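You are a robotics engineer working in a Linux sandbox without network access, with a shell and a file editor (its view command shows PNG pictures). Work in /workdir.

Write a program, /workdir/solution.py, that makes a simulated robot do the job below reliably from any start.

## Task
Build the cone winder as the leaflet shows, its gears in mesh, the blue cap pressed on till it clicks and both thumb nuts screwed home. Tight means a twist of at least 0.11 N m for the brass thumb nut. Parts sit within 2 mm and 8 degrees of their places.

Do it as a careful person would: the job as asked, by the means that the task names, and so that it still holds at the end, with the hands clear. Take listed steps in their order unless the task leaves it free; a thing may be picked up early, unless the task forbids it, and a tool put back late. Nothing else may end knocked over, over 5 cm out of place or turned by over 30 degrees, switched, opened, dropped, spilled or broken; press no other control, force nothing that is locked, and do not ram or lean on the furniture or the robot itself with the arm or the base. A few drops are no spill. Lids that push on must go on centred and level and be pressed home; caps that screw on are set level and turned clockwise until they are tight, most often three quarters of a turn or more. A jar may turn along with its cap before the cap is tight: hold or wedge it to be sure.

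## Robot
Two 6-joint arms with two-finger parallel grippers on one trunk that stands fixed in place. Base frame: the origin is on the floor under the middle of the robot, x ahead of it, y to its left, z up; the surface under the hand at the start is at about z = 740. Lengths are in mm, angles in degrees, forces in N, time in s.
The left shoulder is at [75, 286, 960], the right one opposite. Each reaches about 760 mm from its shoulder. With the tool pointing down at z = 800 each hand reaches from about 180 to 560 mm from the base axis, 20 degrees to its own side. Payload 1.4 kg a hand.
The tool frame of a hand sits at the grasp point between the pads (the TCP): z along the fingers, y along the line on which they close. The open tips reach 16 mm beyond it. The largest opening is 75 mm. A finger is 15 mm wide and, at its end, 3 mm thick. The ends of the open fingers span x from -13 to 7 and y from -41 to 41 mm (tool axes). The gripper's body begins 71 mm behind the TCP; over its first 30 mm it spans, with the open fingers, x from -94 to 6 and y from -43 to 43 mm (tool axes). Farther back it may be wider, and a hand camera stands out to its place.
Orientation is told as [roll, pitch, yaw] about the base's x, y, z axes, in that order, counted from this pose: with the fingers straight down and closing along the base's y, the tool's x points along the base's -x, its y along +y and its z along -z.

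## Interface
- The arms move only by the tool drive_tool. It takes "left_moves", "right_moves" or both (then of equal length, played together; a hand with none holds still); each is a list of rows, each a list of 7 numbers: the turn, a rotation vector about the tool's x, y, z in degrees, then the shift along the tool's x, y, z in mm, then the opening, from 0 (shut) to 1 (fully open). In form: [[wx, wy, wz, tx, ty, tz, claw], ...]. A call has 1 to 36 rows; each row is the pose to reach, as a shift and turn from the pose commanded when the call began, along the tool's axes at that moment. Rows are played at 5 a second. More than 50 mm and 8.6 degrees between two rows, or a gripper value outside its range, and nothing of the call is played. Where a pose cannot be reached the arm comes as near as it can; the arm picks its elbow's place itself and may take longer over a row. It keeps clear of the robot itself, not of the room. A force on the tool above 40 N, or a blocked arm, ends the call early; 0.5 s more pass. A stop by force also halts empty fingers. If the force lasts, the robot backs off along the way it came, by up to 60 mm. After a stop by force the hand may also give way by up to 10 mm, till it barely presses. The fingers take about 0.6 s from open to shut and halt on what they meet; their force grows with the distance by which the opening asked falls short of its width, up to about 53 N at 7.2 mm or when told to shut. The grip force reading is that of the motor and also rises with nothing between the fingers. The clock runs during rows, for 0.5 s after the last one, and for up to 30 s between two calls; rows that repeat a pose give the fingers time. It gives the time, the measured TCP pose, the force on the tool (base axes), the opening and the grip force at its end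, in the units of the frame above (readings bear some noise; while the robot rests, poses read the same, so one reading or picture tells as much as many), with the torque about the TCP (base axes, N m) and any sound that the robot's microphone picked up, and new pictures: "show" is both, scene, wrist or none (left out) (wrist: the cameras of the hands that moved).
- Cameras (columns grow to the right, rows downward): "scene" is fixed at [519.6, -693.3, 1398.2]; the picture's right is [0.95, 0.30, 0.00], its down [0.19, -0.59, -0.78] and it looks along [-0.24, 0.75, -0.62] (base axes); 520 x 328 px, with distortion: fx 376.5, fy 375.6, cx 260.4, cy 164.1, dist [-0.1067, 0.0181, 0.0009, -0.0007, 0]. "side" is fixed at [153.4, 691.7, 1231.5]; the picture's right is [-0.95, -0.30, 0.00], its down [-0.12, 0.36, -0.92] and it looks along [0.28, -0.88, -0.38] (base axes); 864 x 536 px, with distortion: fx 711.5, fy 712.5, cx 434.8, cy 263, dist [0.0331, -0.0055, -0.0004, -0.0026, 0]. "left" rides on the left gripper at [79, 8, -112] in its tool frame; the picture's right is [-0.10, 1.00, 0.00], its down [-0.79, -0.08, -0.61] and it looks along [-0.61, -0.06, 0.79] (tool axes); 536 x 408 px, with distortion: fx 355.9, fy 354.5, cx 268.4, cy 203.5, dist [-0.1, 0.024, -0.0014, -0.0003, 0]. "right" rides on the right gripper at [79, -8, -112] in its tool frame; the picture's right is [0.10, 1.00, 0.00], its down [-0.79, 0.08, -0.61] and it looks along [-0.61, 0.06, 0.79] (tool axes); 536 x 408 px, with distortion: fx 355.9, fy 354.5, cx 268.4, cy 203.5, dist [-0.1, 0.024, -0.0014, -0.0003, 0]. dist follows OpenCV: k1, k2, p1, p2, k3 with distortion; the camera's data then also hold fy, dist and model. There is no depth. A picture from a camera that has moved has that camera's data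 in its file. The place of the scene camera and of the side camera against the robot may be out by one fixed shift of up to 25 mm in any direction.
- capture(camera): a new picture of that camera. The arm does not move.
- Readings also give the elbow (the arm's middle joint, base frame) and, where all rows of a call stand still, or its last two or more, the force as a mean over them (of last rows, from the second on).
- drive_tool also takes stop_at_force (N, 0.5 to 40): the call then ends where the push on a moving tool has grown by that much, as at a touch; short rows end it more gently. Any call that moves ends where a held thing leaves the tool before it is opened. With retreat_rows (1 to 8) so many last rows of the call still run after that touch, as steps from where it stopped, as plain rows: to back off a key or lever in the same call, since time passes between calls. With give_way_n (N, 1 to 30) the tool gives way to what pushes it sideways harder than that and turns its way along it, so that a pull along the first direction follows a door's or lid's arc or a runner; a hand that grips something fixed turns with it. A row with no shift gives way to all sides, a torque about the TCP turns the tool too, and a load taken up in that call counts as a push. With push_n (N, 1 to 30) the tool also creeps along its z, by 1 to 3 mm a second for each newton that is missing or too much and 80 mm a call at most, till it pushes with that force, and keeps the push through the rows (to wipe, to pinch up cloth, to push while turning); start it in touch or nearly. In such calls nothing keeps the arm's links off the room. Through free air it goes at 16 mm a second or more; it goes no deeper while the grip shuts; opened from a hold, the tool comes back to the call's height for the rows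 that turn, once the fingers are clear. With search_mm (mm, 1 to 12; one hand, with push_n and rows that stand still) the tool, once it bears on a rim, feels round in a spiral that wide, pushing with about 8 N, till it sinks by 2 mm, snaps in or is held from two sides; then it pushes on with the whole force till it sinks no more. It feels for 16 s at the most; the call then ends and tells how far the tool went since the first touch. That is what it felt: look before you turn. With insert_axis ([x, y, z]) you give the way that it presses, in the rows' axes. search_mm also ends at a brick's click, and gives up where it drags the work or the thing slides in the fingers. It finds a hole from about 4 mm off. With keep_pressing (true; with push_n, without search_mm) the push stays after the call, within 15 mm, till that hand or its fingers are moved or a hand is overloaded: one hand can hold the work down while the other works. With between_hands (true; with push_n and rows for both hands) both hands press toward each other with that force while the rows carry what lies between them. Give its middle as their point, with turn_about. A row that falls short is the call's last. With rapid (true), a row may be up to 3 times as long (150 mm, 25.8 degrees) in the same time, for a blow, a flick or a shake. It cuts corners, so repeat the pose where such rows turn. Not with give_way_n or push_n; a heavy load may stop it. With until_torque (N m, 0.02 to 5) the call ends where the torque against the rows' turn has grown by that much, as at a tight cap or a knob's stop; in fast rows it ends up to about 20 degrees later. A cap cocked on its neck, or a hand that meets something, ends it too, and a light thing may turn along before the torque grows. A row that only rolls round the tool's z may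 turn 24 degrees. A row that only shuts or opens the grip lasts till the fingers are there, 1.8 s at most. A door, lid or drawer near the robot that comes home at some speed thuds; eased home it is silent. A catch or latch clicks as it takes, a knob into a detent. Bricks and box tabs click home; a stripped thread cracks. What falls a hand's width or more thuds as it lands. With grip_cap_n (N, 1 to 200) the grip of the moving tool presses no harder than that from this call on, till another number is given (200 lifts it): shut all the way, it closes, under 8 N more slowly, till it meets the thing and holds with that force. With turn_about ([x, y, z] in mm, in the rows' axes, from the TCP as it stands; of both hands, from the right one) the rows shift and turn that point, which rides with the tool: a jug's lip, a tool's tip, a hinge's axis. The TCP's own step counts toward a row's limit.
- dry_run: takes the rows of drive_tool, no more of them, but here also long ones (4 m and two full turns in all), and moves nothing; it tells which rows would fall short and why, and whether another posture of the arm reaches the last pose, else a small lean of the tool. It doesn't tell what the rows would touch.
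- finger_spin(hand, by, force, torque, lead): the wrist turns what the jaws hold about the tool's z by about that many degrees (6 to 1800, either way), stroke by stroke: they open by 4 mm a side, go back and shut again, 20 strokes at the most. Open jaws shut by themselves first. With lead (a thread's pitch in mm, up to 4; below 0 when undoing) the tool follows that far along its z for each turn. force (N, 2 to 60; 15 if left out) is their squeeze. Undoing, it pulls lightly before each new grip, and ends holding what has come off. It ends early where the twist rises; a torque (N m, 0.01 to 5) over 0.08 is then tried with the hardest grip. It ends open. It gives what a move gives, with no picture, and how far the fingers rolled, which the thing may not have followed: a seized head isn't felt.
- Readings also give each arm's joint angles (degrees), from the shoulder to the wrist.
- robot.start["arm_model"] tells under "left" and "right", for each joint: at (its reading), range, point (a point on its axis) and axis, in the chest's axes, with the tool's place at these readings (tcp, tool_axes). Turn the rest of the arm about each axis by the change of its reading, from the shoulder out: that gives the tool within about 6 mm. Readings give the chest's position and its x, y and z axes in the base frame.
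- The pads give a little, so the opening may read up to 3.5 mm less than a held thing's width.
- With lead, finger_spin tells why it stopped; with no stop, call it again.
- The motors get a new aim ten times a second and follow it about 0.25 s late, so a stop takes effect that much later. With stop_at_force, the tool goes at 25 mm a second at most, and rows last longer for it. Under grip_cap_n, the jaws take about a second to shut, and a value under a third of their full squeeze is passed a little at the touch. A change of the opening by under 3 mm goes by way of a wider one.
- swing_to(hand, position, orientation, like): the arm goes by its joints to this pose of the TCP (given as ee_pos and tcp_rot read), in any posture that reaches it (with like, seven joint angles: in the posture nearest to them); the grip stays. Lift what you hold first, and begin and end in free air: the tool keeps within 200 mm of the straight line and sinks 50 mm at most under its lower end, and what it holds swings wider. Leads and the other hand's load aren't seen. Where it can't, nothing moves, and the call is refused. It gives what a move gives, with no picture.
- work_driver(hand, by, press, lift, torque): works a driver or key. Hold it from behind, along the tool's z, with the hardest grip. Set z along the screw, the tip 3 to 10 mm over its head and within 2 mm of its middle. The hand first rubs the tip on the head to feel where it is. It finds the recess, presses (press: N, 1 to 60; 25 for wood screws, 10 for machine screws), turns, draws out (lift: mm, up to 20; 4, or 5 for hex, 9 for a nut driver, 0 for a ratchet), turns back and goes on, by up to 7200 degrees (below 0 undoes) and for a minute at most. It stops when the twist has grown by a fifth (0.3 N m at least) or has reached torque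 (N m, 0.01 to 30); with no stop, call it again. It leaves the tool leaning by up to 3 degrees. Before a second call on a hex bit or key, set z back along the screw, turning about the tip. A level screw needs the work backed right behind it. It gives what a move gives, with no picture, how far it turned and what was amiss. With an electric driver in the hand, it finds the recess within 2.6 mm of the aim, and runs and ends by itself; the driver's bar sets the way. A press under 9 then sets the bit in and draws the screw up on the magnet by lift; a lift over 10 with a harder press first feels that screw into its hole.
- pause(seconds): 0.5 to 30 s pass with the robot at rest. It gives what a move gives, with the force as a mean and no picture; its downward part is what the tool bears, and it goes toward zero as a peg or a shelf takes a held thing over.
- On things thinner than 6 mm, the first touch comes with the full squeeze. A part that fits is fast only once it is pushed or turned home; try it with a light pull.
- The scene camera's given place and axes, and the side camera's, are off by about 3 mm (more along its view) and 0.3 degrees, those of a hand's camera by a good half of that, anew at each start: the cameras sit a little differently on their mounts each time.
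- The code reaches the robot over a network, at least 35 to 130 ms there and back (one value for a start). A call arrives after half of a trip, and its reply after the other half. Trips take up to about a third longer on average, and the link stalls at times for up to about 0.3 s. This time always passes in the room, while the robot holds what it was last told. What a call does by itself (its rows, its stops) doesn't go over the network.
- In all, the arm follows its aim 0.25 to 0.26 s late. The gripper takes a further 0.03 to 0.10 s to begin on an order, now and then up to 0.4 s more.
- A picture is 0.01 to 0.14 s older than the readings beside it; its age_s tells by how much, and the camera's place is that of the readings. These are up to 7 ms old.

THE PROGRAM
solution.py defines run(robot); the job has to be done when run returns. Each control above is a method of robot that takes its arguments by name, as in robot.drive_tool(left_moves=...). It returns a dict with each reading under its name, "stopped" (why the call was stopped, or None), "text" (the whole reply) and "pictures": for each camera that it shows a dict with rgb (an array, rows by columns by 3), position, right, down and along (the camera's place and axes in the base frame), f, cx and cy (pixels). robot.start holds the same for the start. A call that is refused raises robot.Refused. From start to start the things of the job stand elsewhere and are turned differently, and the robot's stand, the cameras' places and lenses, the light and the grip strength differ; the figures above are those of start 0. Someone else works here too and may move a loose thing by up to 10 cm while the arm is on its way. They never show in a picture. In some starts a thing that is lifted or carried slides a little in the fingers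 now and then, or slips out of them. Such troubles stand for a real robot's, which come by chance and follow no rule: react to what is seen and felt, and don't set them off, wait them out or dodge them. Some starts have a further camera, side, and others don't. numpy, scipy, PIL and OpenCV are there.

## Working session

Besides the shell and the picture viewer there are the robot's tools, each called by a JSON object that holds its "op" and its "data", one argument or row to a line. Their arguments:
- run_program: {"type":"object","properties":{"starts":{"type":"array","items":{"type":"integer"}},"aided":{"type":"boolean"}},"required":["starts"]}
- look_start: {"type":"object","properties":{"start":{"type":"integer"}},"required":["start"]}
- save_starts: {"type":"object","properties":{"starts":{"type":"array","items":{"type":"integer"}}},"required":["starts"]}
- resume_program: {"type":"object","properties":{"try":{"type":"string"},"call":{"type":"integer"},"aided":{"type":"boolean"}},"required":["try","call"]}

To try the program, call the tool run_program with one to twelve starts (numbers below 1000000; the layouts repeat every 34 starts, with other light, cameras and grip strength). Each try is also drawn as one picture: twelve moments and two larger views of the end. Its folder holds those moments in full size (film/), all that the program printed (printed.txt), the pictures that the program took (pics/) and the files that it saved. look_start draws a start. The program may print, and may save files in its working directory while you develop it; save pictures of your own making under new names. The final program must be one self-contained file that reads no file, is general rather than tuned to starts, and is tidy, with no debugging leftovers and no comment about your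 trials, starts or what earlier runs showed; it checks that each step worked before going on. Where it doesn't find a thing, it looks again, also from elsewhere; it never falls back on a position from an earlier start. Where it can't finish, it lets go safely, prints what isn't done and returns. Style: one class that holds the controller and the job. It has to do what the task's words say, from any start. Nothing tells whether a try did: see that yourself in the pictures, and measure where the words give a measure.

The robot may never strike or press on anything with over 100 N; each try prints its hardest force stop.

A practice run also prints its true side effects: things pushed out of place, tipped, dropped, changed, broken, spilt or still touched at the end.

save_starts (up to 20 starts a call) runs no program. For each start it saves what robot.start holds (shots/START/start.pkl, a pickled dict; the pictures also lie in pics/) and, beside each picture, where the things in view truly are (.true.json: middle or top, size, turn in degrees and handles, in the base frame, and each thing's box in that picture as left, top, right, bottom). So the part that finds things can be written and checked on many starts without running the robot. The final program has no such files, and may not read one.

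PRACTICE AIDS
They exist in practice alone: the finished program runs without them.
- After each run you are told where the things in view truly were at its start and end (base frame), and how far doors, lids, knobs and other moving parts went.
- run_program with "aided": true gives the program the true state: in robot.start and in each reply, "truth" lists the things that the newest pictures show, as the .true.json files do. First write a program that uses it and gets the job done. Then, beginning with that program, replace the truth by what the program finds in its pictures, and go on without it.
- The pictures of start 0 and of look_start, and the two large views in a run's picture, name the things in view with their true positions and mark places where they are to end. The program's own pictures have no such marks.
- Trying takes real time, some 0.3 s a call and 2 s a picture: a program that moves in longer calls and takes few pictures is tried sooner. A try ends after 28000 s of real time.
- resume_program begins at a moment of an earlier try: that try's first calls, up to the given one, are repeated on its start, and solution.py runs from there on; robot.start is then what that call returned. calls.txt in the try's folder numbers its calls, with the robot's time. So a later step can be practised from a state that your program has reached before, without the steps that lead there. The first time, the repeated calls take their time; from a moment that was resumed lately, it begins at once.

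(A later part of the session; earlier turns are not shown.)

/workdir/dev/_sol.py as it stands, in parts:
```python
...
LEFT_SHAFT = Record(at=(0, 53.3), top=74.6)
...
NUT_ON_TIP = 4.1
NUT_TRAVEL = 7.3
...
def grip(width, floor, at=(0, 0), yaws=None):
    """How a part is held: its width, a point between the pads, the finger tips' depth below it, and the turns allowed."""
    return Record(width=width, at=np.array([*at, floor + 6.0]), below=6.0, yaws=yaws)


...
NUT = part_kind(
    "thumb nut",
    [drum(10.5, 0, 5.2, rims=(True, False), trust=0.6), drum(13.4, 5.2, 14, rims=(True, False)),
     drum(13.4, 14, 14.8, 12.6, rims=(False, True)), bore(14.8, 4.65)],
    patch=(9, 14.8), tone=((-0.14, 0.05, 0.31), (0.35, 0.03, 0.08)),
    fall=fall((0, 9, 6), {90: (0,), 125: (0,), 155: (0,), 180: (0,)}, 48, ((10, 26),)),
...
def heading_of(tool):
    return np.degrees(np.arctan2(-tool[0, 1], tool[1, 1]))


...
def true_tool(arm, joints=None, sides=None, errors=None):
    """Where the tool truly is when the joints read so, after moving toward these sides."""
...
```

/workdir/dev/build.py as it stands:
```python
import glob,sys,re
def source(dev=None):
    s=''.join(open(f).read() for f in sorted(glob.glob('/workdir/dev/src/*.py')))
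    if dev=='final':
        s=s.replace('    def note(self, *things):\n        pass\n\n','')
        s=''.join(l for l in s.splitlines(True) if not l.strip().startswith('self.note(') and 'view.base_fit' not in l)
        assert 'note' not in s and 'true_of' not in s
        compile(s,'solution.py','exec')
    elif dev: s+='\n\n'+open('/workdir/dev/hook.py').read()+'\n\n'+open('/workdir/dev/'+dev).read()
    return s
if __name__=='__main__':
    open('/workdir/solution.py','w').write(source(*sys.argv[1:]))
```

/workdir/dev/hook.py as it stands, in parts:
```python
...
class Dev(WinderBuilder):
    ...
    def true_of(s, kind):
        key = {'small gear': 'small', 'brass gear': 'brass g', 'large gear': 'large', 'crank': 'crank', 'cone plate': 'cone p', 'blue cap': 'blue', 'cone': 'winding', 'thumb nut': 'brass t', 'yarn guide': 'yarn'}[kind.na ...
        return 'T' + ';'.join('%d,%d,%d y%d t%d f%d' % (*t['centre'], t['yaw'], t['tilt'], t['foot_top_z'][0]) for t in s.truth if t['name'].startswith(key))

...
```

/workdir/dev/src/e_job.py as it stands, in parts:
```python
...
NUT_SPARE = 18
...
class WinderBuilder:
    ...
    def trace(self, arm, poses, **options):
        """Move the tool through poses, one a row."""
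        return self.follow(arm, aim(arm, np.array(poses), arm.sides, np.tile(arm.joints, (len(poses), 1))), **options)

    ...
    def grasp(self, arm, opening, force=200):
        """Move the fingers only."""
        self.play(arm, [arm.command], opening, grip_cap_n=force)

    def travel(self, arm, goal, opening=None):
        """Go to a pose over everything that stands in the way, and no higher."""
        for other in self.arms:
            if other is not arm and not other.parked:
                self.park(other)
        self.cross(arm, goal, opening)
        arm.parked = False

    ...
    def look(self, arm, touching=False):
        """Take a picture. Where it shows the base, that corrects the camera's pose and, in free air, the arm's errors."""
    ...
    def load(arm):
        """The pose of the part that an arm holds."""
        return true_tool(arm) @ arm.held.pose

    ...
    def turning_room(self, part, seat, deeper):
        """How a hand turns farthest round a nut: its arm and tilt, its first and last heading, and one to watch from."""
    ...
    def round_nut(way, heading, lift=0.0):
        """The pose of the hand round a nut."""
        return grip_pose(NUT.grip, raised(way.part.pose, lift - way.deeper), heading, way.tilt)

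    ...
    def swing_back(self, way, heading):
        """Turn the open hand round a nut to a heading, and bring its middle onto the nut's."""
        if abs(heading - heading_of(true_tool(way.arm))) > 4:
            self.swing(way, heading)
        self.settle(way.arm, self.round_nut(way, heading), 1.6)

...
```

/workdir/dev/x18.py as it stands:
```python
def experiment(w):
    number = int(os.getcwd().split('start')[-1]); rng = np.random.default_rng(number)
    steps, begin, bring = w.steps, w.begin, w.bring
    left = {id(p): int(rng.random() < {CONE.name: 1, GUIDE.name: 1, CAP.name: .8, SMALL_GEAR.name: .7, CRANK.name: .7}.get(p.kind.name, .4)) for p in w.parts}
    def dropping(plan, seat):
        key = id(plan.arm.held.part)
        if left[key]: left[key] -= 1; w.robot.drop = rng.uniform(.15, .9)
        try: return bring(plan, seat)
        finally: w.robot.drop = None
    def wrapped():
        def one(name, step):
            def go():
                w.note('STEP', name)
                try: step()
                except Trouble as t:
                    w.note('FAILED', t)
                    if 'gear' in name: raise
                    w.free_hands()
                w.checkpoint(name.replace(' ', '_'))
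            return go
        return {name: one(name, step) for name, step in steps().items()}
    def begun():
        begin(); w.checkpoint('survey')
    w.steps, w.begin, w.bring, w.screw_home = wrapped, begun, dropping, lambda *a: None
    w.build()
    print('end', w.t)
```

```bash
cd /workdir/dev; export OMP_NUM_THREADS=1 OPENBLAS_NUM_THREADS=1; python - <<'E'
import pickle,numpy as np
st,log=pickle.load(open('../runs/036_start104/log.pkl','rb'))
for n,kw,r in log[378:393]:
    t=[t for t in r.get('truth',[]) if t['name'].startswith('brass t')]
    print(n,{k:v for k,v in kw.items() if not k.endswith('moves')},len(kw.get('right_moves',[])),r.get('right_moment'),r.get('right_force'),r.get('right_grip_force'),r.get('right_tcp_rot'),r.get('stopped'))
print(log[391][2]['truth'][:12] if 'truth' in log[391][2] else None)
print(log[380][2]['text'])
E
```

```text
drive_tool {} 2 [-0.04, 0.02, -0.02] [0.4, 1.6, -0.4] 0.1 [5.9, -41.7, 77.9] None
drive_tool {'grip_cap_n': 30} 1 [-0.03, 0.04, 0.01] [1.3, 1.0, -0.2] 31.4 [5.9, -41.8, 78.1] None
drive_tool {'until_torque': 0.22} 15 [0.06, 0.02, -0.15] [-0.3, 0.6, -0.6] 32.1 [4.8, -39.0, 33.4] stopped in row 8 (right hand): the torque grew by the amount asked; the commanded pose is now the measured one
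drive_tool {'grip_cap_n': 200} 1 [0.02, 0.0, 0.02] [-2.4, -1.7, 0.0] 0.2 [5.0, -38.9, 33.4] None
drive_tool {} 5 [-0.01, -0.06, -0.03] [-3.4, 0.8, -0.1] 0.1 [6.1, -40.9, 66.8] None
drive_tool {} 2 [0.01, 0.0, 0.01] [-1.5, -0.3, -1.7] 0.1 [5.9, -41.1, 66.8] None
capture {'camera': 'right'} 0 None None None None None
drive_tool {} 2 [-0.03, -0.02, -0.02] [-6.6, -0.7, -0.1] 0.1 [5.6, -41.4, 77.9] None
drive_tool {'grip_cap_n': 30} 1 [-0.06, 0.0, -0.06] [-2.7, -0.4, -0.7] 25.7 [5.7, -41.6, 78.4] None
drive_tool {'until_torque': 0.22} 15 [0.04, 0.14, -0.14] [-5.0, -0.3, -1.3] 26.7 [5.4, -41.5, 77.1] stopped in row 2 (right hand): the torque grew by the amount asked; the commanded pose is now the measured one
drive_tool {'grip_cap_n': 200} 1 [0.01, -0.01, -0.03] [-3.8, -0.2, -0.7] 0.0 [5.8, -41.8, 77.0] None
drive_tool {} 2 [0.02, 0.0, 0.06] [0.8, 0.3, 0.1] 0.0 [6.8, -41.1, 66.6] None
drive_tool {} 2 [0.02, 0.03, 0.01] [7.0, 1.2, -1.1] 0.0 [5.7, -41.1, 67.0] None
capture {'camera': 'right'} 0 None None None None None
drive_tool {} 4 [0.01, -0.02, 0.04] [-2.8, -1.3, -0.4] 0.0 [5.9, -41.1, 66.7] None
[{'name': 'large gear wheel', 'centre': [565.0, -74.0, 779.0], 'size': [80.0, 79.0, 46.0], 'yaw': -92.0, 'tilt': 0, 'foot_top_z': [756.0, 802.0]}, {'name': 'brass gear wheel', 'centre': [565.0, -134.0, 765.0], 'size': [49.0, 50.0, 19.0], 'yaw': -84.0, 'tilt': 0, 'foot_top_z': [756.0, 775.0]}, {'name': 'small gear wheel', 'centre': [565.0, -172.0, 778.0], 'size': [34.0, 34.0, 44.0], 'yaw': -65.0, 'tilt': 0, 'foot_top_z': [756.0, 799.0]}, {'name': 'crank handle', 'centre': [566.0, -49.0, 816.0], 'size': [76.0, 27.0, 53.0], 'yaw': -92.0, 'tilt': 2, 'foot_top_z': [788.0, 844.0]}, {'name': 'cone plate', 'centre': [565.0, -172.0, 796.0], 'size': [53.0, 53.0, 12.0], 'yaw': -65.0, 'tilt': 0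, 'foot_top_z': [790.0, 802.0]}, {'name': 'winding cone', 'centre': [565.0, -172.0, 832.0], 'size': [40.0, 40.0, 60.0], 'yaw': -66.0, 'tilt': 0, 'foot_top_z': [802.0, 862.0]}, {'name': 'yarn guide', 'centre': [369.0, -232.0, 787.0], 'size': [30.0, 22.0, 94.0], 'yaw': -95.0, 'tilt': 0, 'foot_top_z': [740.0, 833.0]}, {'name': 'brass thumb nut', 'centre': [565.0, -74.0, 810.0], 'size': [27.0, 27.0, 15.0], 'yaw': -108.0, 'tilt': 0, 'foot_top_z': [803.0, 818.0]}, {'name': 'brass thumb nut', 'centre': [390.0, -121.0, 747.0], 'size': [27.0, 27.0, 15.0], 'yaw': -97.0, 'tilt': 0, 'foot_top_z': [740.0, 755.0]}, {'name': 'blue cap', 'centre': [565.0, -134.0, 782.0], 'size': [18.0, 18.0, 14.0], 'yaw': -105.0, 'tilt': 0, 'foot_top_z': [776.0, 789.0]}, {'name': 'leaflet', 'centre': [814.0, -69.0, 873.0], 'size': [420.0, 193.0, 265.0], 'yaw': -95.0, 'tilt': 0, 'foot_top_z': [740.0, 1005.0]}, {'name': 'black peg', 'centre': [560.0, 165.0, 761.0], 'size': [13.0, 13.0, 33.0], 'yaw': -90.0, 'tilt': 0, 'foot_top_z': [745.0, 778.0]}]
time: 606.7
left_ee_pos: [284.3, 408.9, 969.8]
left_tcp_rot: [-3.1, 1.2, 7.9]
left_force: [-0.3, 0.2, -0.4]
left_moment: [0.01, 0.01, 0.05]
left_finger_gap: 33.9
left_grip_force: 0.2
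left_joint angles: [-24.7, 6.1, 0.0, 100.8, 75.1, 87.4, -16.8]
left_elbow: [104.0, 319.7, 1222.3]
right_ee_pos: [560.9, -82.0, 818.9]
right_tcp_rot: [4.8, -39.0, 33.4]
right_force: [-0.3, 0.6, -0.6]
right_moment: [0.06, 0.02, -0.15]
right_finger_gap: 25.6
right_grip_force: 32.1
right_joint angles: [20.5, 45.6, 0.0, 84.1, 12.9, 77.3, -10.3]
right_elbow: [256.6, -226.1, 1146.3]
right joints allow a turn about the tool's z of: [130.0, -110.0]
chest position: [0.0, -0.1, 959.9]
chest axes: [[1.0, 0.0, -0.0001], [0.0, 1.0, 0.0], [0.0001, 0.0, 1.0]]
stopped in row 8 (right hand): the torque grew by the amount asked; the commanded pose is now the measured one
```

```bash
cd /workdir/dev; cat > x20.py <<'E'
RESUME = ('036_start108', 'nut_over_the_crank')
def experiment(w):
    seat = w.seat(LEFT_SHAFT, LEFT_SHAFT.top - NUT_ON_TIP, sinks=NUT_TRAVEL)
    part = next(p for p in w.parts if p.kind is NUT and p.seated)
    way = w.turning_room(part, seat, 0.0); arm = way.arm
    w.travel(arm, w.round_nut(way, way.watch, 28), NUT.grip.width + NUT_SPARE)
    def show(label):
        w.swing_back(way, way.watch); w.look(arm); print(label, w.true_of(NUT))
    show('start')
    for sign, torque, force in ((1, .11, 30), (1, .22, 30), (1, .35, 60), (-1, .03, 30), (-1, .06, 30), (-1, .1, 30), (-1, .15, 30), (-1, .22, 30), (-1, .35, 60), (1, .05, 30), (1, .05, 30), (1, .11, 30), (1, .22, 30), (1, .35, 60)):
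        mid = (way.first + way.last) / 2
        w.swing_back(way, mid); w.grasp(arm, 0, force)
        h0 = heading_of(true_tool(arm))
        w.trace(arm, [w.round_nut(way, mid - sign * a, -.5) for a in np.arange(1, 25, 1.0)], touching=True, until_torque=torque)
        print(sign, torque, force, 'stop' if w.reply['stopped'] else 'free', w.reply['text'].split('\n')[-1][:20], 'hand turned %.1f' % (heading_of(true_tool(arm)) - h0), w.reply[arm.side + '_moment'], w.reply.get('heard'))
        w.trace(arm, [w.round_nut(way, heading_of(true_tool(arm)))], opening=NUT.grip.width + NUT_SPARE, touching=True, grip_cap_n=200)
        show('   ')
E
python build.py x20.py; grep "CHECKPOINT" ../runs/036_start108/log.txt; sed -n 327,332p ../runs/036_start108/calls.txt | cut -c1-100
```

```text
[11 50/190] CHECKPOINT survey
[32 79/237] CHECKPOINT small_gear
[61 116/295] CHECKPOINT brass_gear
[87 151/344] CHECKPOINT large_gear
[115 185/401] CHECKPOINT crank
[137 219/457] CHECKPOINT blue_cap
[166 259/526] CHECKPOINT cone_plate
[191 296/600] CHECKPOINT cone
[329 558/952] CHECKPOINT nut_over_the_crank
[473 824/1237] CHECKPOINT nut_over_the_cone
[498 858/1275] CHECKPOINT yarn_guide
[501 866/1282] CHECKPOINT crank's_turn
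327 556.4 s drive_tool
328 556.4 s capture
329 557.9 s drive_tool
330 565.4 s drive_tool
331 569.3 s drive_tool
332 569.4 s capture
```

{"op": "resume_program", "data": {
  "try": "036_start108",
  "call": 329,
  "aided": true
}}

```text
start 108: the program ran to its end; ended at 760 s after 126 calls; force stops 0; side effects: none; picture: runs/037_start108/film.png
truly, at the start (base frame, mm): large gear wheel middle [494.0, 167.0, 763.0], turned -88.0 degrees; brass gear wheel middle [504.0, -219.0, 749.0], turned -91.0 degrees; small gear wheel middle [389.0, -179.0, 762.0], turned -81.0 degrees; crank handle middle [424.0, 184.0, 766.0], turned -90.0 degrees; cone plate middle [321.0, -121.0, 746.0], turned -94.0 degrees; winding cone middle [262.0, -201.0, 770.0], turned -81.0 degrees; yarn guide middle [424.0, -277.0, 787.0], turned -63.0 degrees; brass thumb nut middle [360.0, 65.0, 747.0], turned -90.0 degrees; brass thumb nut middle [303.0, -47.0, 747.0], turned -99.0 degrees; blue cap middle [369.0, 157.0, 747.0], turned -127.0 degrees; black peg middle [380.0, 265.0, 761.0], turned -90.0 degrees; black peg middle [420.0, 265.0, 761.0], turned -90.0 degrees; black peg middle [380.0, 305.0, 761.0], turned -90.0 degrees; black peg middle [460.0, 265.0, 761.0], turned -90.0 degrees; black peg middle [420.0, 305.0, 761.0], turned -90.0 degrees; black peg middle [500.0, 265.0, 761.0], turned -90.0 degrees
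truly, at the end (base frame, mm): large gear wheel middle [465.0, 26.0, 779.0], turned -90.0 degrees; brass gear wheel middle [465.0, -35.0, 765.0], turned -34.0 degrees; small gear wheel middle [465.0, -73.0, 778.0], turned -79.0 degrees; crank handle middle [465.0, 51.0, 816.0], turned -90.0 degrees; cone plate middle [465.0, -72.0, 796.0], turned -79.0 degrees; winding cone middle [465.0, -72.0, 832.0], turned 146.0 degrees; yarn guide middle [424.0, -277.0, 787.0], turned -63.0 degrees; brass thumb nut middle [465.0, 26.0, 810.0], turned -90.0 degrees; brass thumb nut middle [303.0, -47.0, 747.0], turned -99.0 degrees; blue cap middle [465.0, -35.0, 782.0], turned -146.0 degrees; leaflet middle [715.0, -27.0, 873.0], turned -104.0 degrees; black peg middle [460.0, 265.0, 761.0], turned -90.0 degrees; black peg middle [500.0, 265.0, 761.0], turned -90.0 degrees; black peg middle [420.0, 265.0, 761.0], turned -90.0 degrees; black peg middle [380.0, 265.0, 761.0], turned -90.0 degrees; black peg middle [460.0, 305.0, 761.0], turned -90.0 degrees
start T465,26,810 y-90 t0 f803;303,-47,747 y-99 t0 f740
1 0.11 30 stop stopped in row 4 (le hand turned -0.5 [0.04, -0.05, -0.1] None
    T465,26,810 y-90 t0 f803;303,-47,747 y-99 t0 f740
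1 0.22 30 free chest axes: [[1.0, 0 hand turned -24.1 [-0.01, -0.02, -0.02] None
    T465,26,810 y-90 t0 f803;303,-47,747 y-99 t0 f740
1 0.35 60 stop stopped in row 4 (le hand turned 0.1 [0.01, -0.01, 0.01] None
    T465,26,810 y-90 t0 f803;303,-47,747 y-99 t0 f740
-1 0.03 30 stop stopped in row 2 (le hand turned 0.4 [0.02, -0.08, 0.15] None
    T465,26,810 y-90 t0 f803;303,-47,747 y-99 t0 f740
-1 0.06 30 stop stopped in row 3 (le hand turned 0.9 [0.01, 0.0, 0.1] None
    T465,26,810 y-90 t0 f803;303,-47,747 y-99 t0 f740
-1 0.1 30 stop stopped in row 3 (le hand turned 1.1 [0.02, 0.0, 0.21] None
    T465,26,810 y-90 t0 f803;303,-47,747 y-99 t0 f740
-1 0.15 30 stop stopped in row 17 (l hand turned 15.5 [-0.02, 0.04, 0.01] None
    T465,26,810 y-90 t0 f803;303,-47,747 y-99 t0 f740
-1 0.22 30 free chest axes: [[1.0, 0 hand turned 22.9 [-0.12, 0.04, -0.19] None
    T465,26,810 y-84 t0 f803;303,-47,747 y-99 t0 f740
-1 0.35 60 free chest axes: [[1.0, 0 hand turned 23.9 [-0.07, -0.14, -0.05] None
    T465,26,810 y-60 t0 f803;303,-47,747 y-99 t0 f740
1 0.05 30 stop stopped in row 3 (le hand turned -1.5 [-0.04, -0.01, 0.0] None
    T465,26,810 y-62 t0 f803;303,-47,747 y-99 t0 f740
1 0.05 30 stop stopped in row 10 (l hand turned -8.1 [0.03, -0.04, -0.02] None
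    T465,26,810 y-70 t0 f803;303,-47,747 y-99 t0 f740
1 0.11 30 stop stopped in row 14 (l hand turned -10.9 [-0.05, 0.06, -0.08] None
    T465,26,810 y-74 t0 f803;303,-47,747 y-99 t0 f740
1 0.22 30 free chest axes: [[1.0, 0 hand turned -22.6 [0.04, -0.12, 0.25] None
    T465,26,810 y-85 t0 f803;303,-47,747 y-99 t0 f740
1 0.35 60 stop stopped in row 10 (l hand turned -5.7 [0.01, -0.09, 0.01] None
    T465,26,810 y-90 t0 f803;303,-47,747 y-99 t0 f740
```

```bash
cd /workdir/dev; cat > t21.py <<'E'
import glob,re,sys
for d in sorted(glob.glob('/workdir/runs/%s_*'%sys.argv[1])):
    seq=[];out=[]
    for l in open(d+'/log.txt'):
        if '] STEP nut' in l: seq=[]; cone='cone' in l
        if 'torque grew' in l: seq.append('S'+re.search(r'row (\d+)',l).group(1))
        if ']   nut ' in l:
            T=[t.split() for t in l.split(' T')[1].split(';')]
            T=[t for t in T if (int(t[0].split(',')[2])>850 if cone else 800<int(t[0].split(',')[2])<830)]
            seq.append((T[0][1][1:] if T else '?')+'(%s)'%l.split(' T')[0].split()[-1])
        if 'CHECKPOINT nut' in l: out.append(' '.join(seq[-6:]))
    print(d[-8:],' | '.join(out))
E
python t21.py 036; python t21.py 035
```

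```text
start102 42(0.53) -90(0.09) S3 -90(0.02) S3 -90(0.07) | 130(0.77) -4(0.35) S18 -123(0.20) S7 -123(0.09)
start103 135(0.96) -2(0.51) S17 -112(0.25) S7 -112(0.06) | -25(0.02) -159(-0.28) S4 -168(-0.53) S5 -168(-0.64)
start104 45(0.18) -62(-0.07) S8 -107(-0.24) S2 -108(0.07) | 148(1.03) 13(0.58) S17 -104(0.45) S2 -103(0.20)
start105 133(0.94) -1(0.45) S16 -114(0.33) S6 -114(0.19) | 87(0.67) -49(0.20) S16 -152(0.07) S4 -156(0.04)
start106 -33(-0.15) -123(-0.30) S3 -133(-0.46) S4 -133(-0.43) | 63(0.11) -58(-0.12) S5 -86(-0.30) S4 -86(-0.40)
start107 140(0.74) 4(0.23) S17 -103(0.00) S5 -103(-0.07) | -31(0.06) -165(-0.29) S3 -168(-0.46) S3 -168(-0.46)
start108 50(0.27) -85(-0.10) S4 -90(-0.12) S4 -90(-0.18) | -171(-0.05) 53(-0.30) S16 -57(-0.70) S5 -57(-0.79)
start109 178(0.56) 43(0.11) S17 -68(0.02) S6 -68(-0.09) | 85(0.31) -50(-0.33) S17 -157(-0.42) S5 -157(-0.51)
start110 -175(1.10) 49(0.60) S19 -83(0.29) S3 -83(0.16) | -4(0.53) -138(-0.01) S3 -138(-0.16) S2 -138(-0.12)
start111 S3 -54(0.47) S2 -54(0.41) S2 -54(0.62) | 130(0.68) -4(0.25) S19 -132(0.03) S2 -132(-0.18)
start112 19(-0.02) -82(-0.12) S4 -90(-0.37) S3 -91(-0.20) | 162(-0.49) 26(-0.80) S18 -102(-1.09) S2 -102(-1.42)
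start113 -137(0.45) 88(0.01) S19 -37(-0.31) S2 -37(-0.30) | 92(0.39) -47(0.07) S16 -159(-0.26) S5 -158(-0.40)
_start91 31(-0.03) -103(-0.25) S4 -120(-0.42) S4 -120(-0.49) | 65(0.30) -70(-0.23) S4 -83(-0.21) S5 -83(-0.27)
_start92 78(-0.17) -38(-0.40) S12 -98(-0.74) S7 -98(-0.95) | 71(-0.80) -64(-1.16) S4 -68(-1.46) S2 -68(-1.29)
_start93 4(0.15) -86(-0.03) S8 -120(-0.09) S2 -120(-0.13) | 70(-0.03) -64(-0.29) S5 -94(-0.39) S6 -94(-0.45)
_start94 173(0.33) 37(-0.04) S17 -69(-0.28) S4 -69(-0.31) | -10(0.13) -144(-0.05) S3 -149(-0.19) S4 -148(-0.14)
_start97 166(0.18) 31(-0.19) S19 -99(-0.49) S2 -99(-0.64) | 148(-0.18) 14(-0.29) S19 -116(-0.76) S2 -116(-0.72)
_start98 29(0.20) -104(-0.16) S3 -110(-0.39) S4 -111(-0.41) | 64(0.10) -69(-0.10) S3 -73(-0.09) S4 -74(-0.07)
```

```bash
cd /workdir/dev; cat src/b_pictures.py
```

```text
# ---------------------------------------------------------------- pictures

def make_view(picture, eye, blockers=()):
    """A picture with its camera's pose, and the hulls that stand in front of the scene."""
    lens = [float(v) for v in (picture["f"], picture["fy"], picture["cx"], picture["cy"], *picture["dist"][:4])]
    smooth = cv2.GaussianBlur(picture["rgb"].astype(np.float32), (0, 0), 0.7)
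    return Record(smooth=smooth, lens=lens, eye=eye, blockers=list(blockers), tones=None, ridges=None)


def project(view, points):
    """Pixels of points; those that lie behind the camera or far outside the picture come out negative."""
    local = (points - view.eye[:3, 3].astype(points.dtype)) @ view.eye[:3, :3].astype(points.dtype)
    depth = np.maximum(local[..., 2], 1e-3)
    x, y = np.clip(local[..., 0] / depth, -2, 2), np.clip(local[..., 1] / depth, -2, 2)
    fx, fy, cx, cy, k1, k2, p1, p2 = view.lens
    square = x * x + y * y
    gain = 1 + square * (k1 + k2 * square)
    u = fx * (x * gain + 2 * p1 * x * y + p2 * (square + 2 * x * x)) + cx
    v = fy * (y * gain + 2 * p2 * x * y + p1 * (square + 2 * y * y)) + cy
    return np.where((square < 2)[..., None], np.stack([u, v], -1), -1000)


def in_picture(view, pixels, margin=3):
    height, width = view.smooth.shape[:2]
    u, v = pixels[..., 0], pixels[..., 1]
    return (u > margin) & (u < width - 1 - margin) & (v > margin) & (v < height - 1 - margin)


def visible(view, points, blockers=()):
    shown = in_picture(view, project(view, points))
    shown[shown] = ~hidden(points[shown], view.eye[:3, 3], [*view.blockers, *blockers])
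    return shown


def sample(image, pixels, method=cv2.INTER_LINEAR):
    """The image's values at rows of pixels; zero outside the picture."""
    pixels = np.ascontiguousarray(pixels, np.float32)
    return np.concatenate([cv2.remap(image, pixels[k:k + 30000], None, method) for k in range(0, len(pixels), 30000)])


def sight(view, model, pose, blockers=(), apart=4.0):
    """The visible edge samples of a shape at a pose, with their pixels and outward normals in the picture."""
    eye = view.eye[:3, 3]
    rows = edges(model, carry(inverse(pose), eye), apart * np.linalg.norm(eye - pose[:3, 3]) / view.lens[0])
    points = carry(pose, rows[:, :3])
    pixels = project(view, points)
    along = (project(view, points + 0.05 * rows[:, 3:6] @ pose[:3, :3].T) - pixels) / 0.05
    out = project(view, points + 0.1 * rows[:, 6:9] @ pose[:3, :3].T) - pixels
    length = np.linalg.norm(along, axis=1)
    normals = along[:, ::-1] * [1, -1] / np.maximum(length, 1e-9)[:, None]
    normals *= np.where((normals * out).sum(1) < 0, -1, 1)[:, None]
    keep = in_picture(view, pixels) & ~hidden(points, eye, view.blockers, 0.8) & ~hidden(points, eye, blockers, -0.3)
    return Record(local=rows[keep, :3], sign=rows[keep, 9], pixels=pixels[keep], normals=normals[keep],
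                  weight=(np.minimum(length / apart, 1) * rows[:, 10])[keep], share=keep.sum() / max(len(keep), 1))


def find_edges(view, seen, reach):
    """For each edge sample, the offset along its normal and the merit of the best edge within reach."""
    steps = np.arange(-reach - 1.5, reach + 1.6, 0.5)
    across = seen.pixels[:, None] + seen.normals[:, None] * steps[:, None]
    along = (seen.normals[:, ::-1] * [1, -1])[:, None]
    corner = np.array(view.smooth.shape[1::-1]) - 3
    profile = sum(sample(view.smooth, np.clip(across + k * along, 1, corner), cv2.INTER_CUBIC) for k in (-1, 0, 1)) / 3
    change = profile[:, 4:] - profile[:, :-4]
    level = (profile[:, 4:] + profile[:, :-4]).mean(2) / 2
    strength = np.linalg.norm(change, axis=2) * (change[..., 0] * seen.sign[:, None] <= 0)
    before, middle, after = strength[:, :-2], strength[:, 1:-1], strength[:, 2:]
    shift = steps[3:-3] + 0.25 * (before - after) / np.minimum(before - 2 * middle + after, -1e-6)
    contrast = middle / (level[:, 1:-1] + 30)
    merit = contrast ** 2 / (contrast ** 2 + 0.12 ** 2) * ((middle >= before) & (middle > after))
    best = np.argmax(np.sqrt(contrast) * merit * np.exp(-np.square(steps[3:-3] / reach)), axis=1)
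    rows = np.arange(len(best))
    return np.clip(shift[rows, best], -reach, reach), merit[rows, best]


def fit(view, model, prior, spread, reaches=(6, 4, 2.5, 2), blockers=(), start=None):
    """Fit a shape's pose to the edges of a picture, given a prior pose with its 6 x 6 covariance.

    support is the share of the visible outline that lies on edges, count the number of such samples.
    """
    prior_weight = np.linalg.inv(spread)
    pose = prior if start is None else start
    result = Record(pose=pose, spread=spread, support=0.0, count=0.0, share=0.0)
    for reach in reaches:
        seen = sight(view, model, pose, blockers)
        if len(seen.local) < 6:
            break
        shift, merit = find_edges(view, seen, reach)
        target = seen.pixels + seen.normals * shift[:, None]
        arms = seen.local @ pose[:3, :3].T
        moved = project(view, (pose[:3, 3] + arms)[:, None] + 0.05 * np.eye(3)) - seen.pixels[:, None]
        slope = (moved * seen.normals[:, None]).sum(2) / 0.05
        slope = np.c_[slope, np.radians(np.cross(arms, slope))]
        for scale in (reach / 2, reach / 3, reach / 4, reach / 4):
            miss = ((target - project(view, carry(pose, seen.local))) * seen.normals).sum(1)
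            trust = merit * seen.weight / (1 + (miss / scale) ** 2) ** 2 / max(0.7, scale) ** 2
            weight = slope.T @ (slope * trust[:, None]) + prior_weight
            pose = nudge(pose, np.linalg.solve(weight, slope.T @ (trust * miss) + prior_weight @ offset(pose, prior)))
        count = (merit * seen.weight * np.exp(-np.square(miss))).sum()
        result = Record(pose=pose, spread=np.linalg.inv(weight), support=count / seen.weight.sum(), count=count,
                        share=seen.share)
    return result


def depth_spread(view, pose, sigma):
    """The covariance of a pose that is unsure only in its distance from the camera."""
    ray = np.r_[pose[:3, 3] - view.eye[:3, 3], 0, 0, 0]
    return np.outer(ray, ray) * sigma ** 2 / (ray @ ray)


def best_of(fits, doubt=lambda result: 0.0):
    """The best of several fits. One that hides most of the shape counts for less."""
    most = max(result.count for result in fits) + 1e-6
    return max(fits, key=lambda result: result.support * min(1, 0.25 + result.count / most) - doubt(result))


def best_fit(view, model, priors, spread, reaches=(4, 2.5, 2), blockers=()):
    return best_of([fit(view, model, prior, spread, reaches, blockers) for prior in priors])


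def square_turn(gear, sightings, blockers):
    """The turn by whole teeth that brings a gear's square onto the edges of some views, each given with the gear's pose."""
    rim, _, square = gear.model.solids[:3]
    spread = spread_of(0.5, 0.5, 0.5, 0.1, 0.1, 0.3)
    return max(wrap(np.arange(0, gear.period, 360 / rim.count), 180), key=lambda yaw: sum(
        fit(view, shape(square), pose @ upright(yaw=yaw), spread, (2, 2), blockers).count for view, pose in sightings))


def ridges(view):
    """Per pixel, the direction of an edge as a vector of doubled angle, of a length up to 1 for a clear edge."""
    if view.ridges is None:
        across, down = (cv2.Sobel(view.smooth, cv2.CV_32F, *order) / 4 / (view.smooth.mean(2, keepdims=True) + 30)
                        for order in ((1, 0), (0, 1)))
        xx, xy, yy = (across * across).sum(2), (across * down).sum(2), (down * down).sum(2)
        field = np.dstack([xx - yy, 2 * xy]) / (xx + yy + 0.15 ** 2)[..., None]
        view.ridges = cv2.GaussianBlur(field.astype(np.float32), (0, 0), 0.7)
    return view.ridges


def match(view, model, pose, shifts, blockers=()):
    """How well a shape's outline lies on edges, for the pose moved by each of the shifts."""
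    seen = sight(view, model, pose, blockers, apart=5.0)
    if len(seen.local) < 6:
        return np.zeros(len(shifts))
    some = slice(None, None, len(seen.local) // 120 + 1)
    (x, y), weight = seen.normals[some].T, seen.weight[some]
    points = carry(pose, seen.local[some]).astype(np.float32) + shifts[:, None].astype(np.float32)
    field = sample(ridges(view), project(view, points))
    return (field[..., 0] @ (weight * (x * x - y * y)) + field[..., 1] @ (weight * 2 * x * y)) / max(weight.sum(), 1)


def tones(view):
    """Per pixel, the brightness and two colour ratios as logarithms, counted from those of the table."""
    if view.tones is None:
        mix = np.array([[1 / 3, 1, 0], [1 / 3, -1, 1], [1 / 3, 0, -1]], np.float32)
        image = np.log(view.smooth + 10) @ mix
        points = table_grid(*middle_and_half(BENCH), 8)
        points = points[visible(view, points)]
        values = sample(image, project(view, points)[:, None])[:, 0] if len(points) > 50 else image.reshape(-1, 3)
        warm = values[:, 1] + values[:, 2] > np.percentile(values[:, 1] + values[:, 2], 30)
        view.tones = image - np.median(values[warm], axis=0)
    return view.tones


def table_grid(middle, half, step):
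    x, y = np.meshgrid(*[np.arange(-reach, reach + 1e-6, step) + at for at, reach in zip(middle, half)])
    return np.c_[x.ravel(), y.ravel(), np.full(x.size, TABLE)]


def tone_at(view, kind, places):
    """The colour that a part's top would show at each of the places."""
    radius, height = kind.patch
    points = (places[:, None] + np.c_[radius * circle(7), np.full(7, height)]).astype(np.float32)
    return np.median(sample(tones(view), project(view, points)), axis=1)


def tone_miss(view, kind, places):
    return np.square((tone_at(view, kind, places) - kind.tone[0]) / kind.tone[1]).sum(1)


def candidates(view, kind, middle, half, stances, count, blockers=()):
    """Poses within a rectangle of the table at which colour and outline suggest a part, with colour misses and scores."""
    step = kind.grain * np.clip(np.linalg.norm(view.eye[:3, 3] - [*middle, TABLE]) / view.lens[0], 0.5, 1.0)
    places = table_grid(middle, half, step)
    places = places[visible(view, places + [0, 0, kind.patch[1]])]
    if not len(places):
        return []
    misses = tone_miss(view, kind, places)
    likely = np.argsort(misses)[:min(int((misses < 25).sum()), 150000 // len(stances))]
    likely = likely[~hidden(places[likely] + [0, 0, kind.patch[1]], view.eye[:3, 3], blockers)]
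    places, misses = places[likely], misses[likely]
    scores = np.zeros((len(places), len(stances)))
    cells = np.unique(places[:, :2] // 70, axis=0, return_inverse=True)[1].ravel()
    for cell in np.unique(cells):
        inside = cells == cell
        centre = places[inside].mean(0)
        for column, stance in enumerate(stances):
            scores[inside, column] = match(view, kind.model, frame(centre) @ stance, places[inside] - centre)
    best = scores.max(1, initial=-1) - 0.005 * misses
    found = []
    while len(found) < count and best.max(initial=0) > 0:
        index = np.argmax(best)
        found.append((frame(places[index]) @ stances[np.argmax(scores[index])], misses[index], best[index]))
        best[np.linalg.norm(places - places[index], axis=1) < 12] = -1
    return found


def search_part(view, kind, middle, half, blockers=(), count=3):
    """Fits of a part that stands on the table within a rectangle, the best first."""
    stances = [upright(yaw=yaw) for yaw in kind.yaws]
    found = []
    for pose, miss, _ in candidates(view, kind, middle, half, stances, count):
        slack = np.linalg.norm(view.eye[:3, 3] - pose[:3, 3]) / 300
        result = fit(view, kind.model, pose, spread_of(6, 6, 3 * slack, slack, slack, 8), (4, 3, 2, 2), blockers)
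        result.kind, result.score = kind, result.support * min(1, 0.3 + result.share) - 0.008 * miss
        found.append(result)
    return sorted(found, key=lambda result: -result.score)


def search_table(view, kinds, blockers):
    """Sightings of parts anywhere on the table. Of two at one place, the one that explains more of the picture stays."""
    found = [result for kind in kinds for result in search_part(view, kind, *middle_and_half(BENCH), blockers, 4)]
    return [one for one in found if one.score > one.kind.least and not any(
        np.linalg.norm(offset(one.pose, other.pose)[:2]) < 18
        and other.count * other.support ** 2 > one.count * one.support ** 2 for other in found)]


def resting_ways(kind):
    """The turns in which a fallen part may rest, in groups that have its core at one height."""
    size = np.linalg.norm(kind.model.corners - kind.fall.core, axis=1).max()
    spins = kind.yaws[::len(kind.yaws) // 12 + 1] if kind.model.solids[0].kind == "teeth" or kind is CRANK else (0,)
    ways = [(0, 0, kind.yaws)] + [(lean, spin, np.linspace(0, 360, int(size * lean / 80) + 6, endpoint=False))
                                  for lean in (20, 40, 60) if lean < 1.3 * kind.fall.tips_at for spin in spins[:12]]
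    for lean, spins in kind.fall.lies.items():
        around = kind.yaws if lean == 180 else np.linspace(0, 360, int(1.5 * size) + 6, endpoint=False)
        ways += [(lean, spin, around) for spin in spins]
    return [[turn([0, 0, yaw]) @ turn([0, lean, 0]) @ turn([0, 0, spin]) for yaw in around] for lean, spin, around in ways]


def loose_tone(kind):
    return kind.tone[0], kind.tone[1] * [1.6, 1.3, 1.3]


def tone_share(view, kind, pose, blockers):
    """The share of a part's visible body that has the part's colour."""
    solids = [solid.corners for solid in kind.model.solids if solid.corners is not None and solid.trust]
    points = carry(pose, np.vstack([corners.mean(0) + (corners - corners.mean(0)) * 0.7 for corners in solids]))
    points = points[visible(view, points, blockers)]
    if len(points) < 5:
        return 0.0
    mean, spread = loose_tone(kind)
    return np.exp(-np.square((sample(tones(view), project(view, points)[:, None])[:, 0] - mean) / spread).sum(1) / 10).mean()


def known_scene(view, things):
    """The hulls of known things (shapes with their poses), and the edges that they show in a view."""
    hulls = [placed(model.hulls, pose) for model, pose in things]
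    seen = [sight(view, model, pose, sum(hulls[:k] + hulls[k + 1:], []), apart=2.0) for k, (model, pose) in enumerate(things)]
    return Record(hulls=sum(hulls, []), pixels=np.vstack([one.pixels for one in seen]),
                  normals=np.vstack([one.normals for one in seen]))


def judge(view, kind, result, scene):
    """Score a fit by its colour and by those of its edges that no known thing explains."""
    seen = sight(view, kind.model, result.pose, scene.hulls)
    explained = ((np.linalg.norm(seen.pixels[:, None] - scene.pixels, axis=2) < 2)
                 & (np.abs(seen.normals @ scene.normals.T) > 0.9)).any(1)
    support = result.support * (1 - seen.weight @ explained / max(seen.weight.sum(), 1))
    colour = np.clip((tone_share(view, kind, result.pose, scene.hulls) - 0.3) / 0.45, 0, 1)
    result.score = support * min(1, 0.3 + result.share) * colour
    result.evidence = seen.weight.sum() * (support * colour - 0.25)
    return result


def fit_fallen(view, kind, pose, level, scene):
    """Fit a part that rests with its lowest point near a level, and may lean more or less than in the given pose."""
    for reaches in ((6, 4), (3, 2, 2)):
        ray = carry(pose, kind.fall.core) - view.eye[:3, 3]
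        lift = level - pose[2, 3] - lowest_point(kind.model, pose[:3, :3])
        pose = frame(ray * lift / min(ray[2], -0.5 * np.linalg.norm(ray))) @ pose
        spread = spread_about(pose, carry(pose, kind.fall.core), spread_of(6, 6, 1.5, 7, 7, 7)) + depth_spread(view, pose, 2)
        result = fit(view, kind.model, pose, spread, reaches, scene.hulls)
        pose = result.pose
    result.level = level
    return judge(view, kind, result, scene)


def search_fallen(view, kind, grounds, scene, count=40):
    """Fits of a part that may rest in any way on rectangles (middle, half, level), the best first."""
    found = []
    for ways in resting_ways(kind):
        height = kind.fall.core @ ways[0][2] - lowest_point(kind.model, ways[0])
        for middle, half, level in grounds:
            lift = level - TABLE + height
            body = Record(model=kind.model, patch=(kind.fall.radius, lift), tone=loose_tone(kind), grain=2.0)
            stances = [frame((0, 0, lift), axes) @ frame(-kind.fall.core) for axes in ways]
            found += [(score, pose, level) for pose, _, score in candidates(view, body, middle, half, stances, 4, scene.hulls)]
    found.sort(key=lambda candidate: -candidate[0])
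    return sorted((fit_fallen(view, kind, pose, level, scene) for _, pose, level in found[:count]),
                  key=lambda result: -result.evidence)


def search_base(view):
    """The best fit of the base anywhere on the table, for a camera that may be several degrees off."""
    stances = [upright((0, 0, lift), yaw) for yaw in (-6, -3, 0, 3, 6) for lift in (-24, -12, 0, 12, 24)]
    fits = [fit(view, BASE.model, pose, spread_of(20, 20, 20, 4, 4, 4), (12, 8, 6, 4, 3, 2))
            for pose, _, _ in candidates(view, BASE, *middle_and_half(BENCH), stances, 6)]
    return max(fits, key=lambda result: result.support * result.count, default=None)


def middle_and_half(bounds):
    return np.mean(bounds, axis=1), np.ptp(bounds, axis=1) / 2
```

```bash
cd /workdir/dev; python build.py final; awk 'length>120 {print FNR": "length}' ../solution.py | wc -l; awk 'length>125 {print FNR": "length}' ../solution.py | wc -l; wc ../solution.py; python -m pyflakes ../solution.py 2>&1 | head
```

```text
42
9
  2005  13197 108307 ../solution.py
python3.13: No module named pyflakes
```

```bash
cd /workdir/dev; rm -rf ../runs/00* ../runs/01* ; python build.py x18.py
```

```text
(no output)
```

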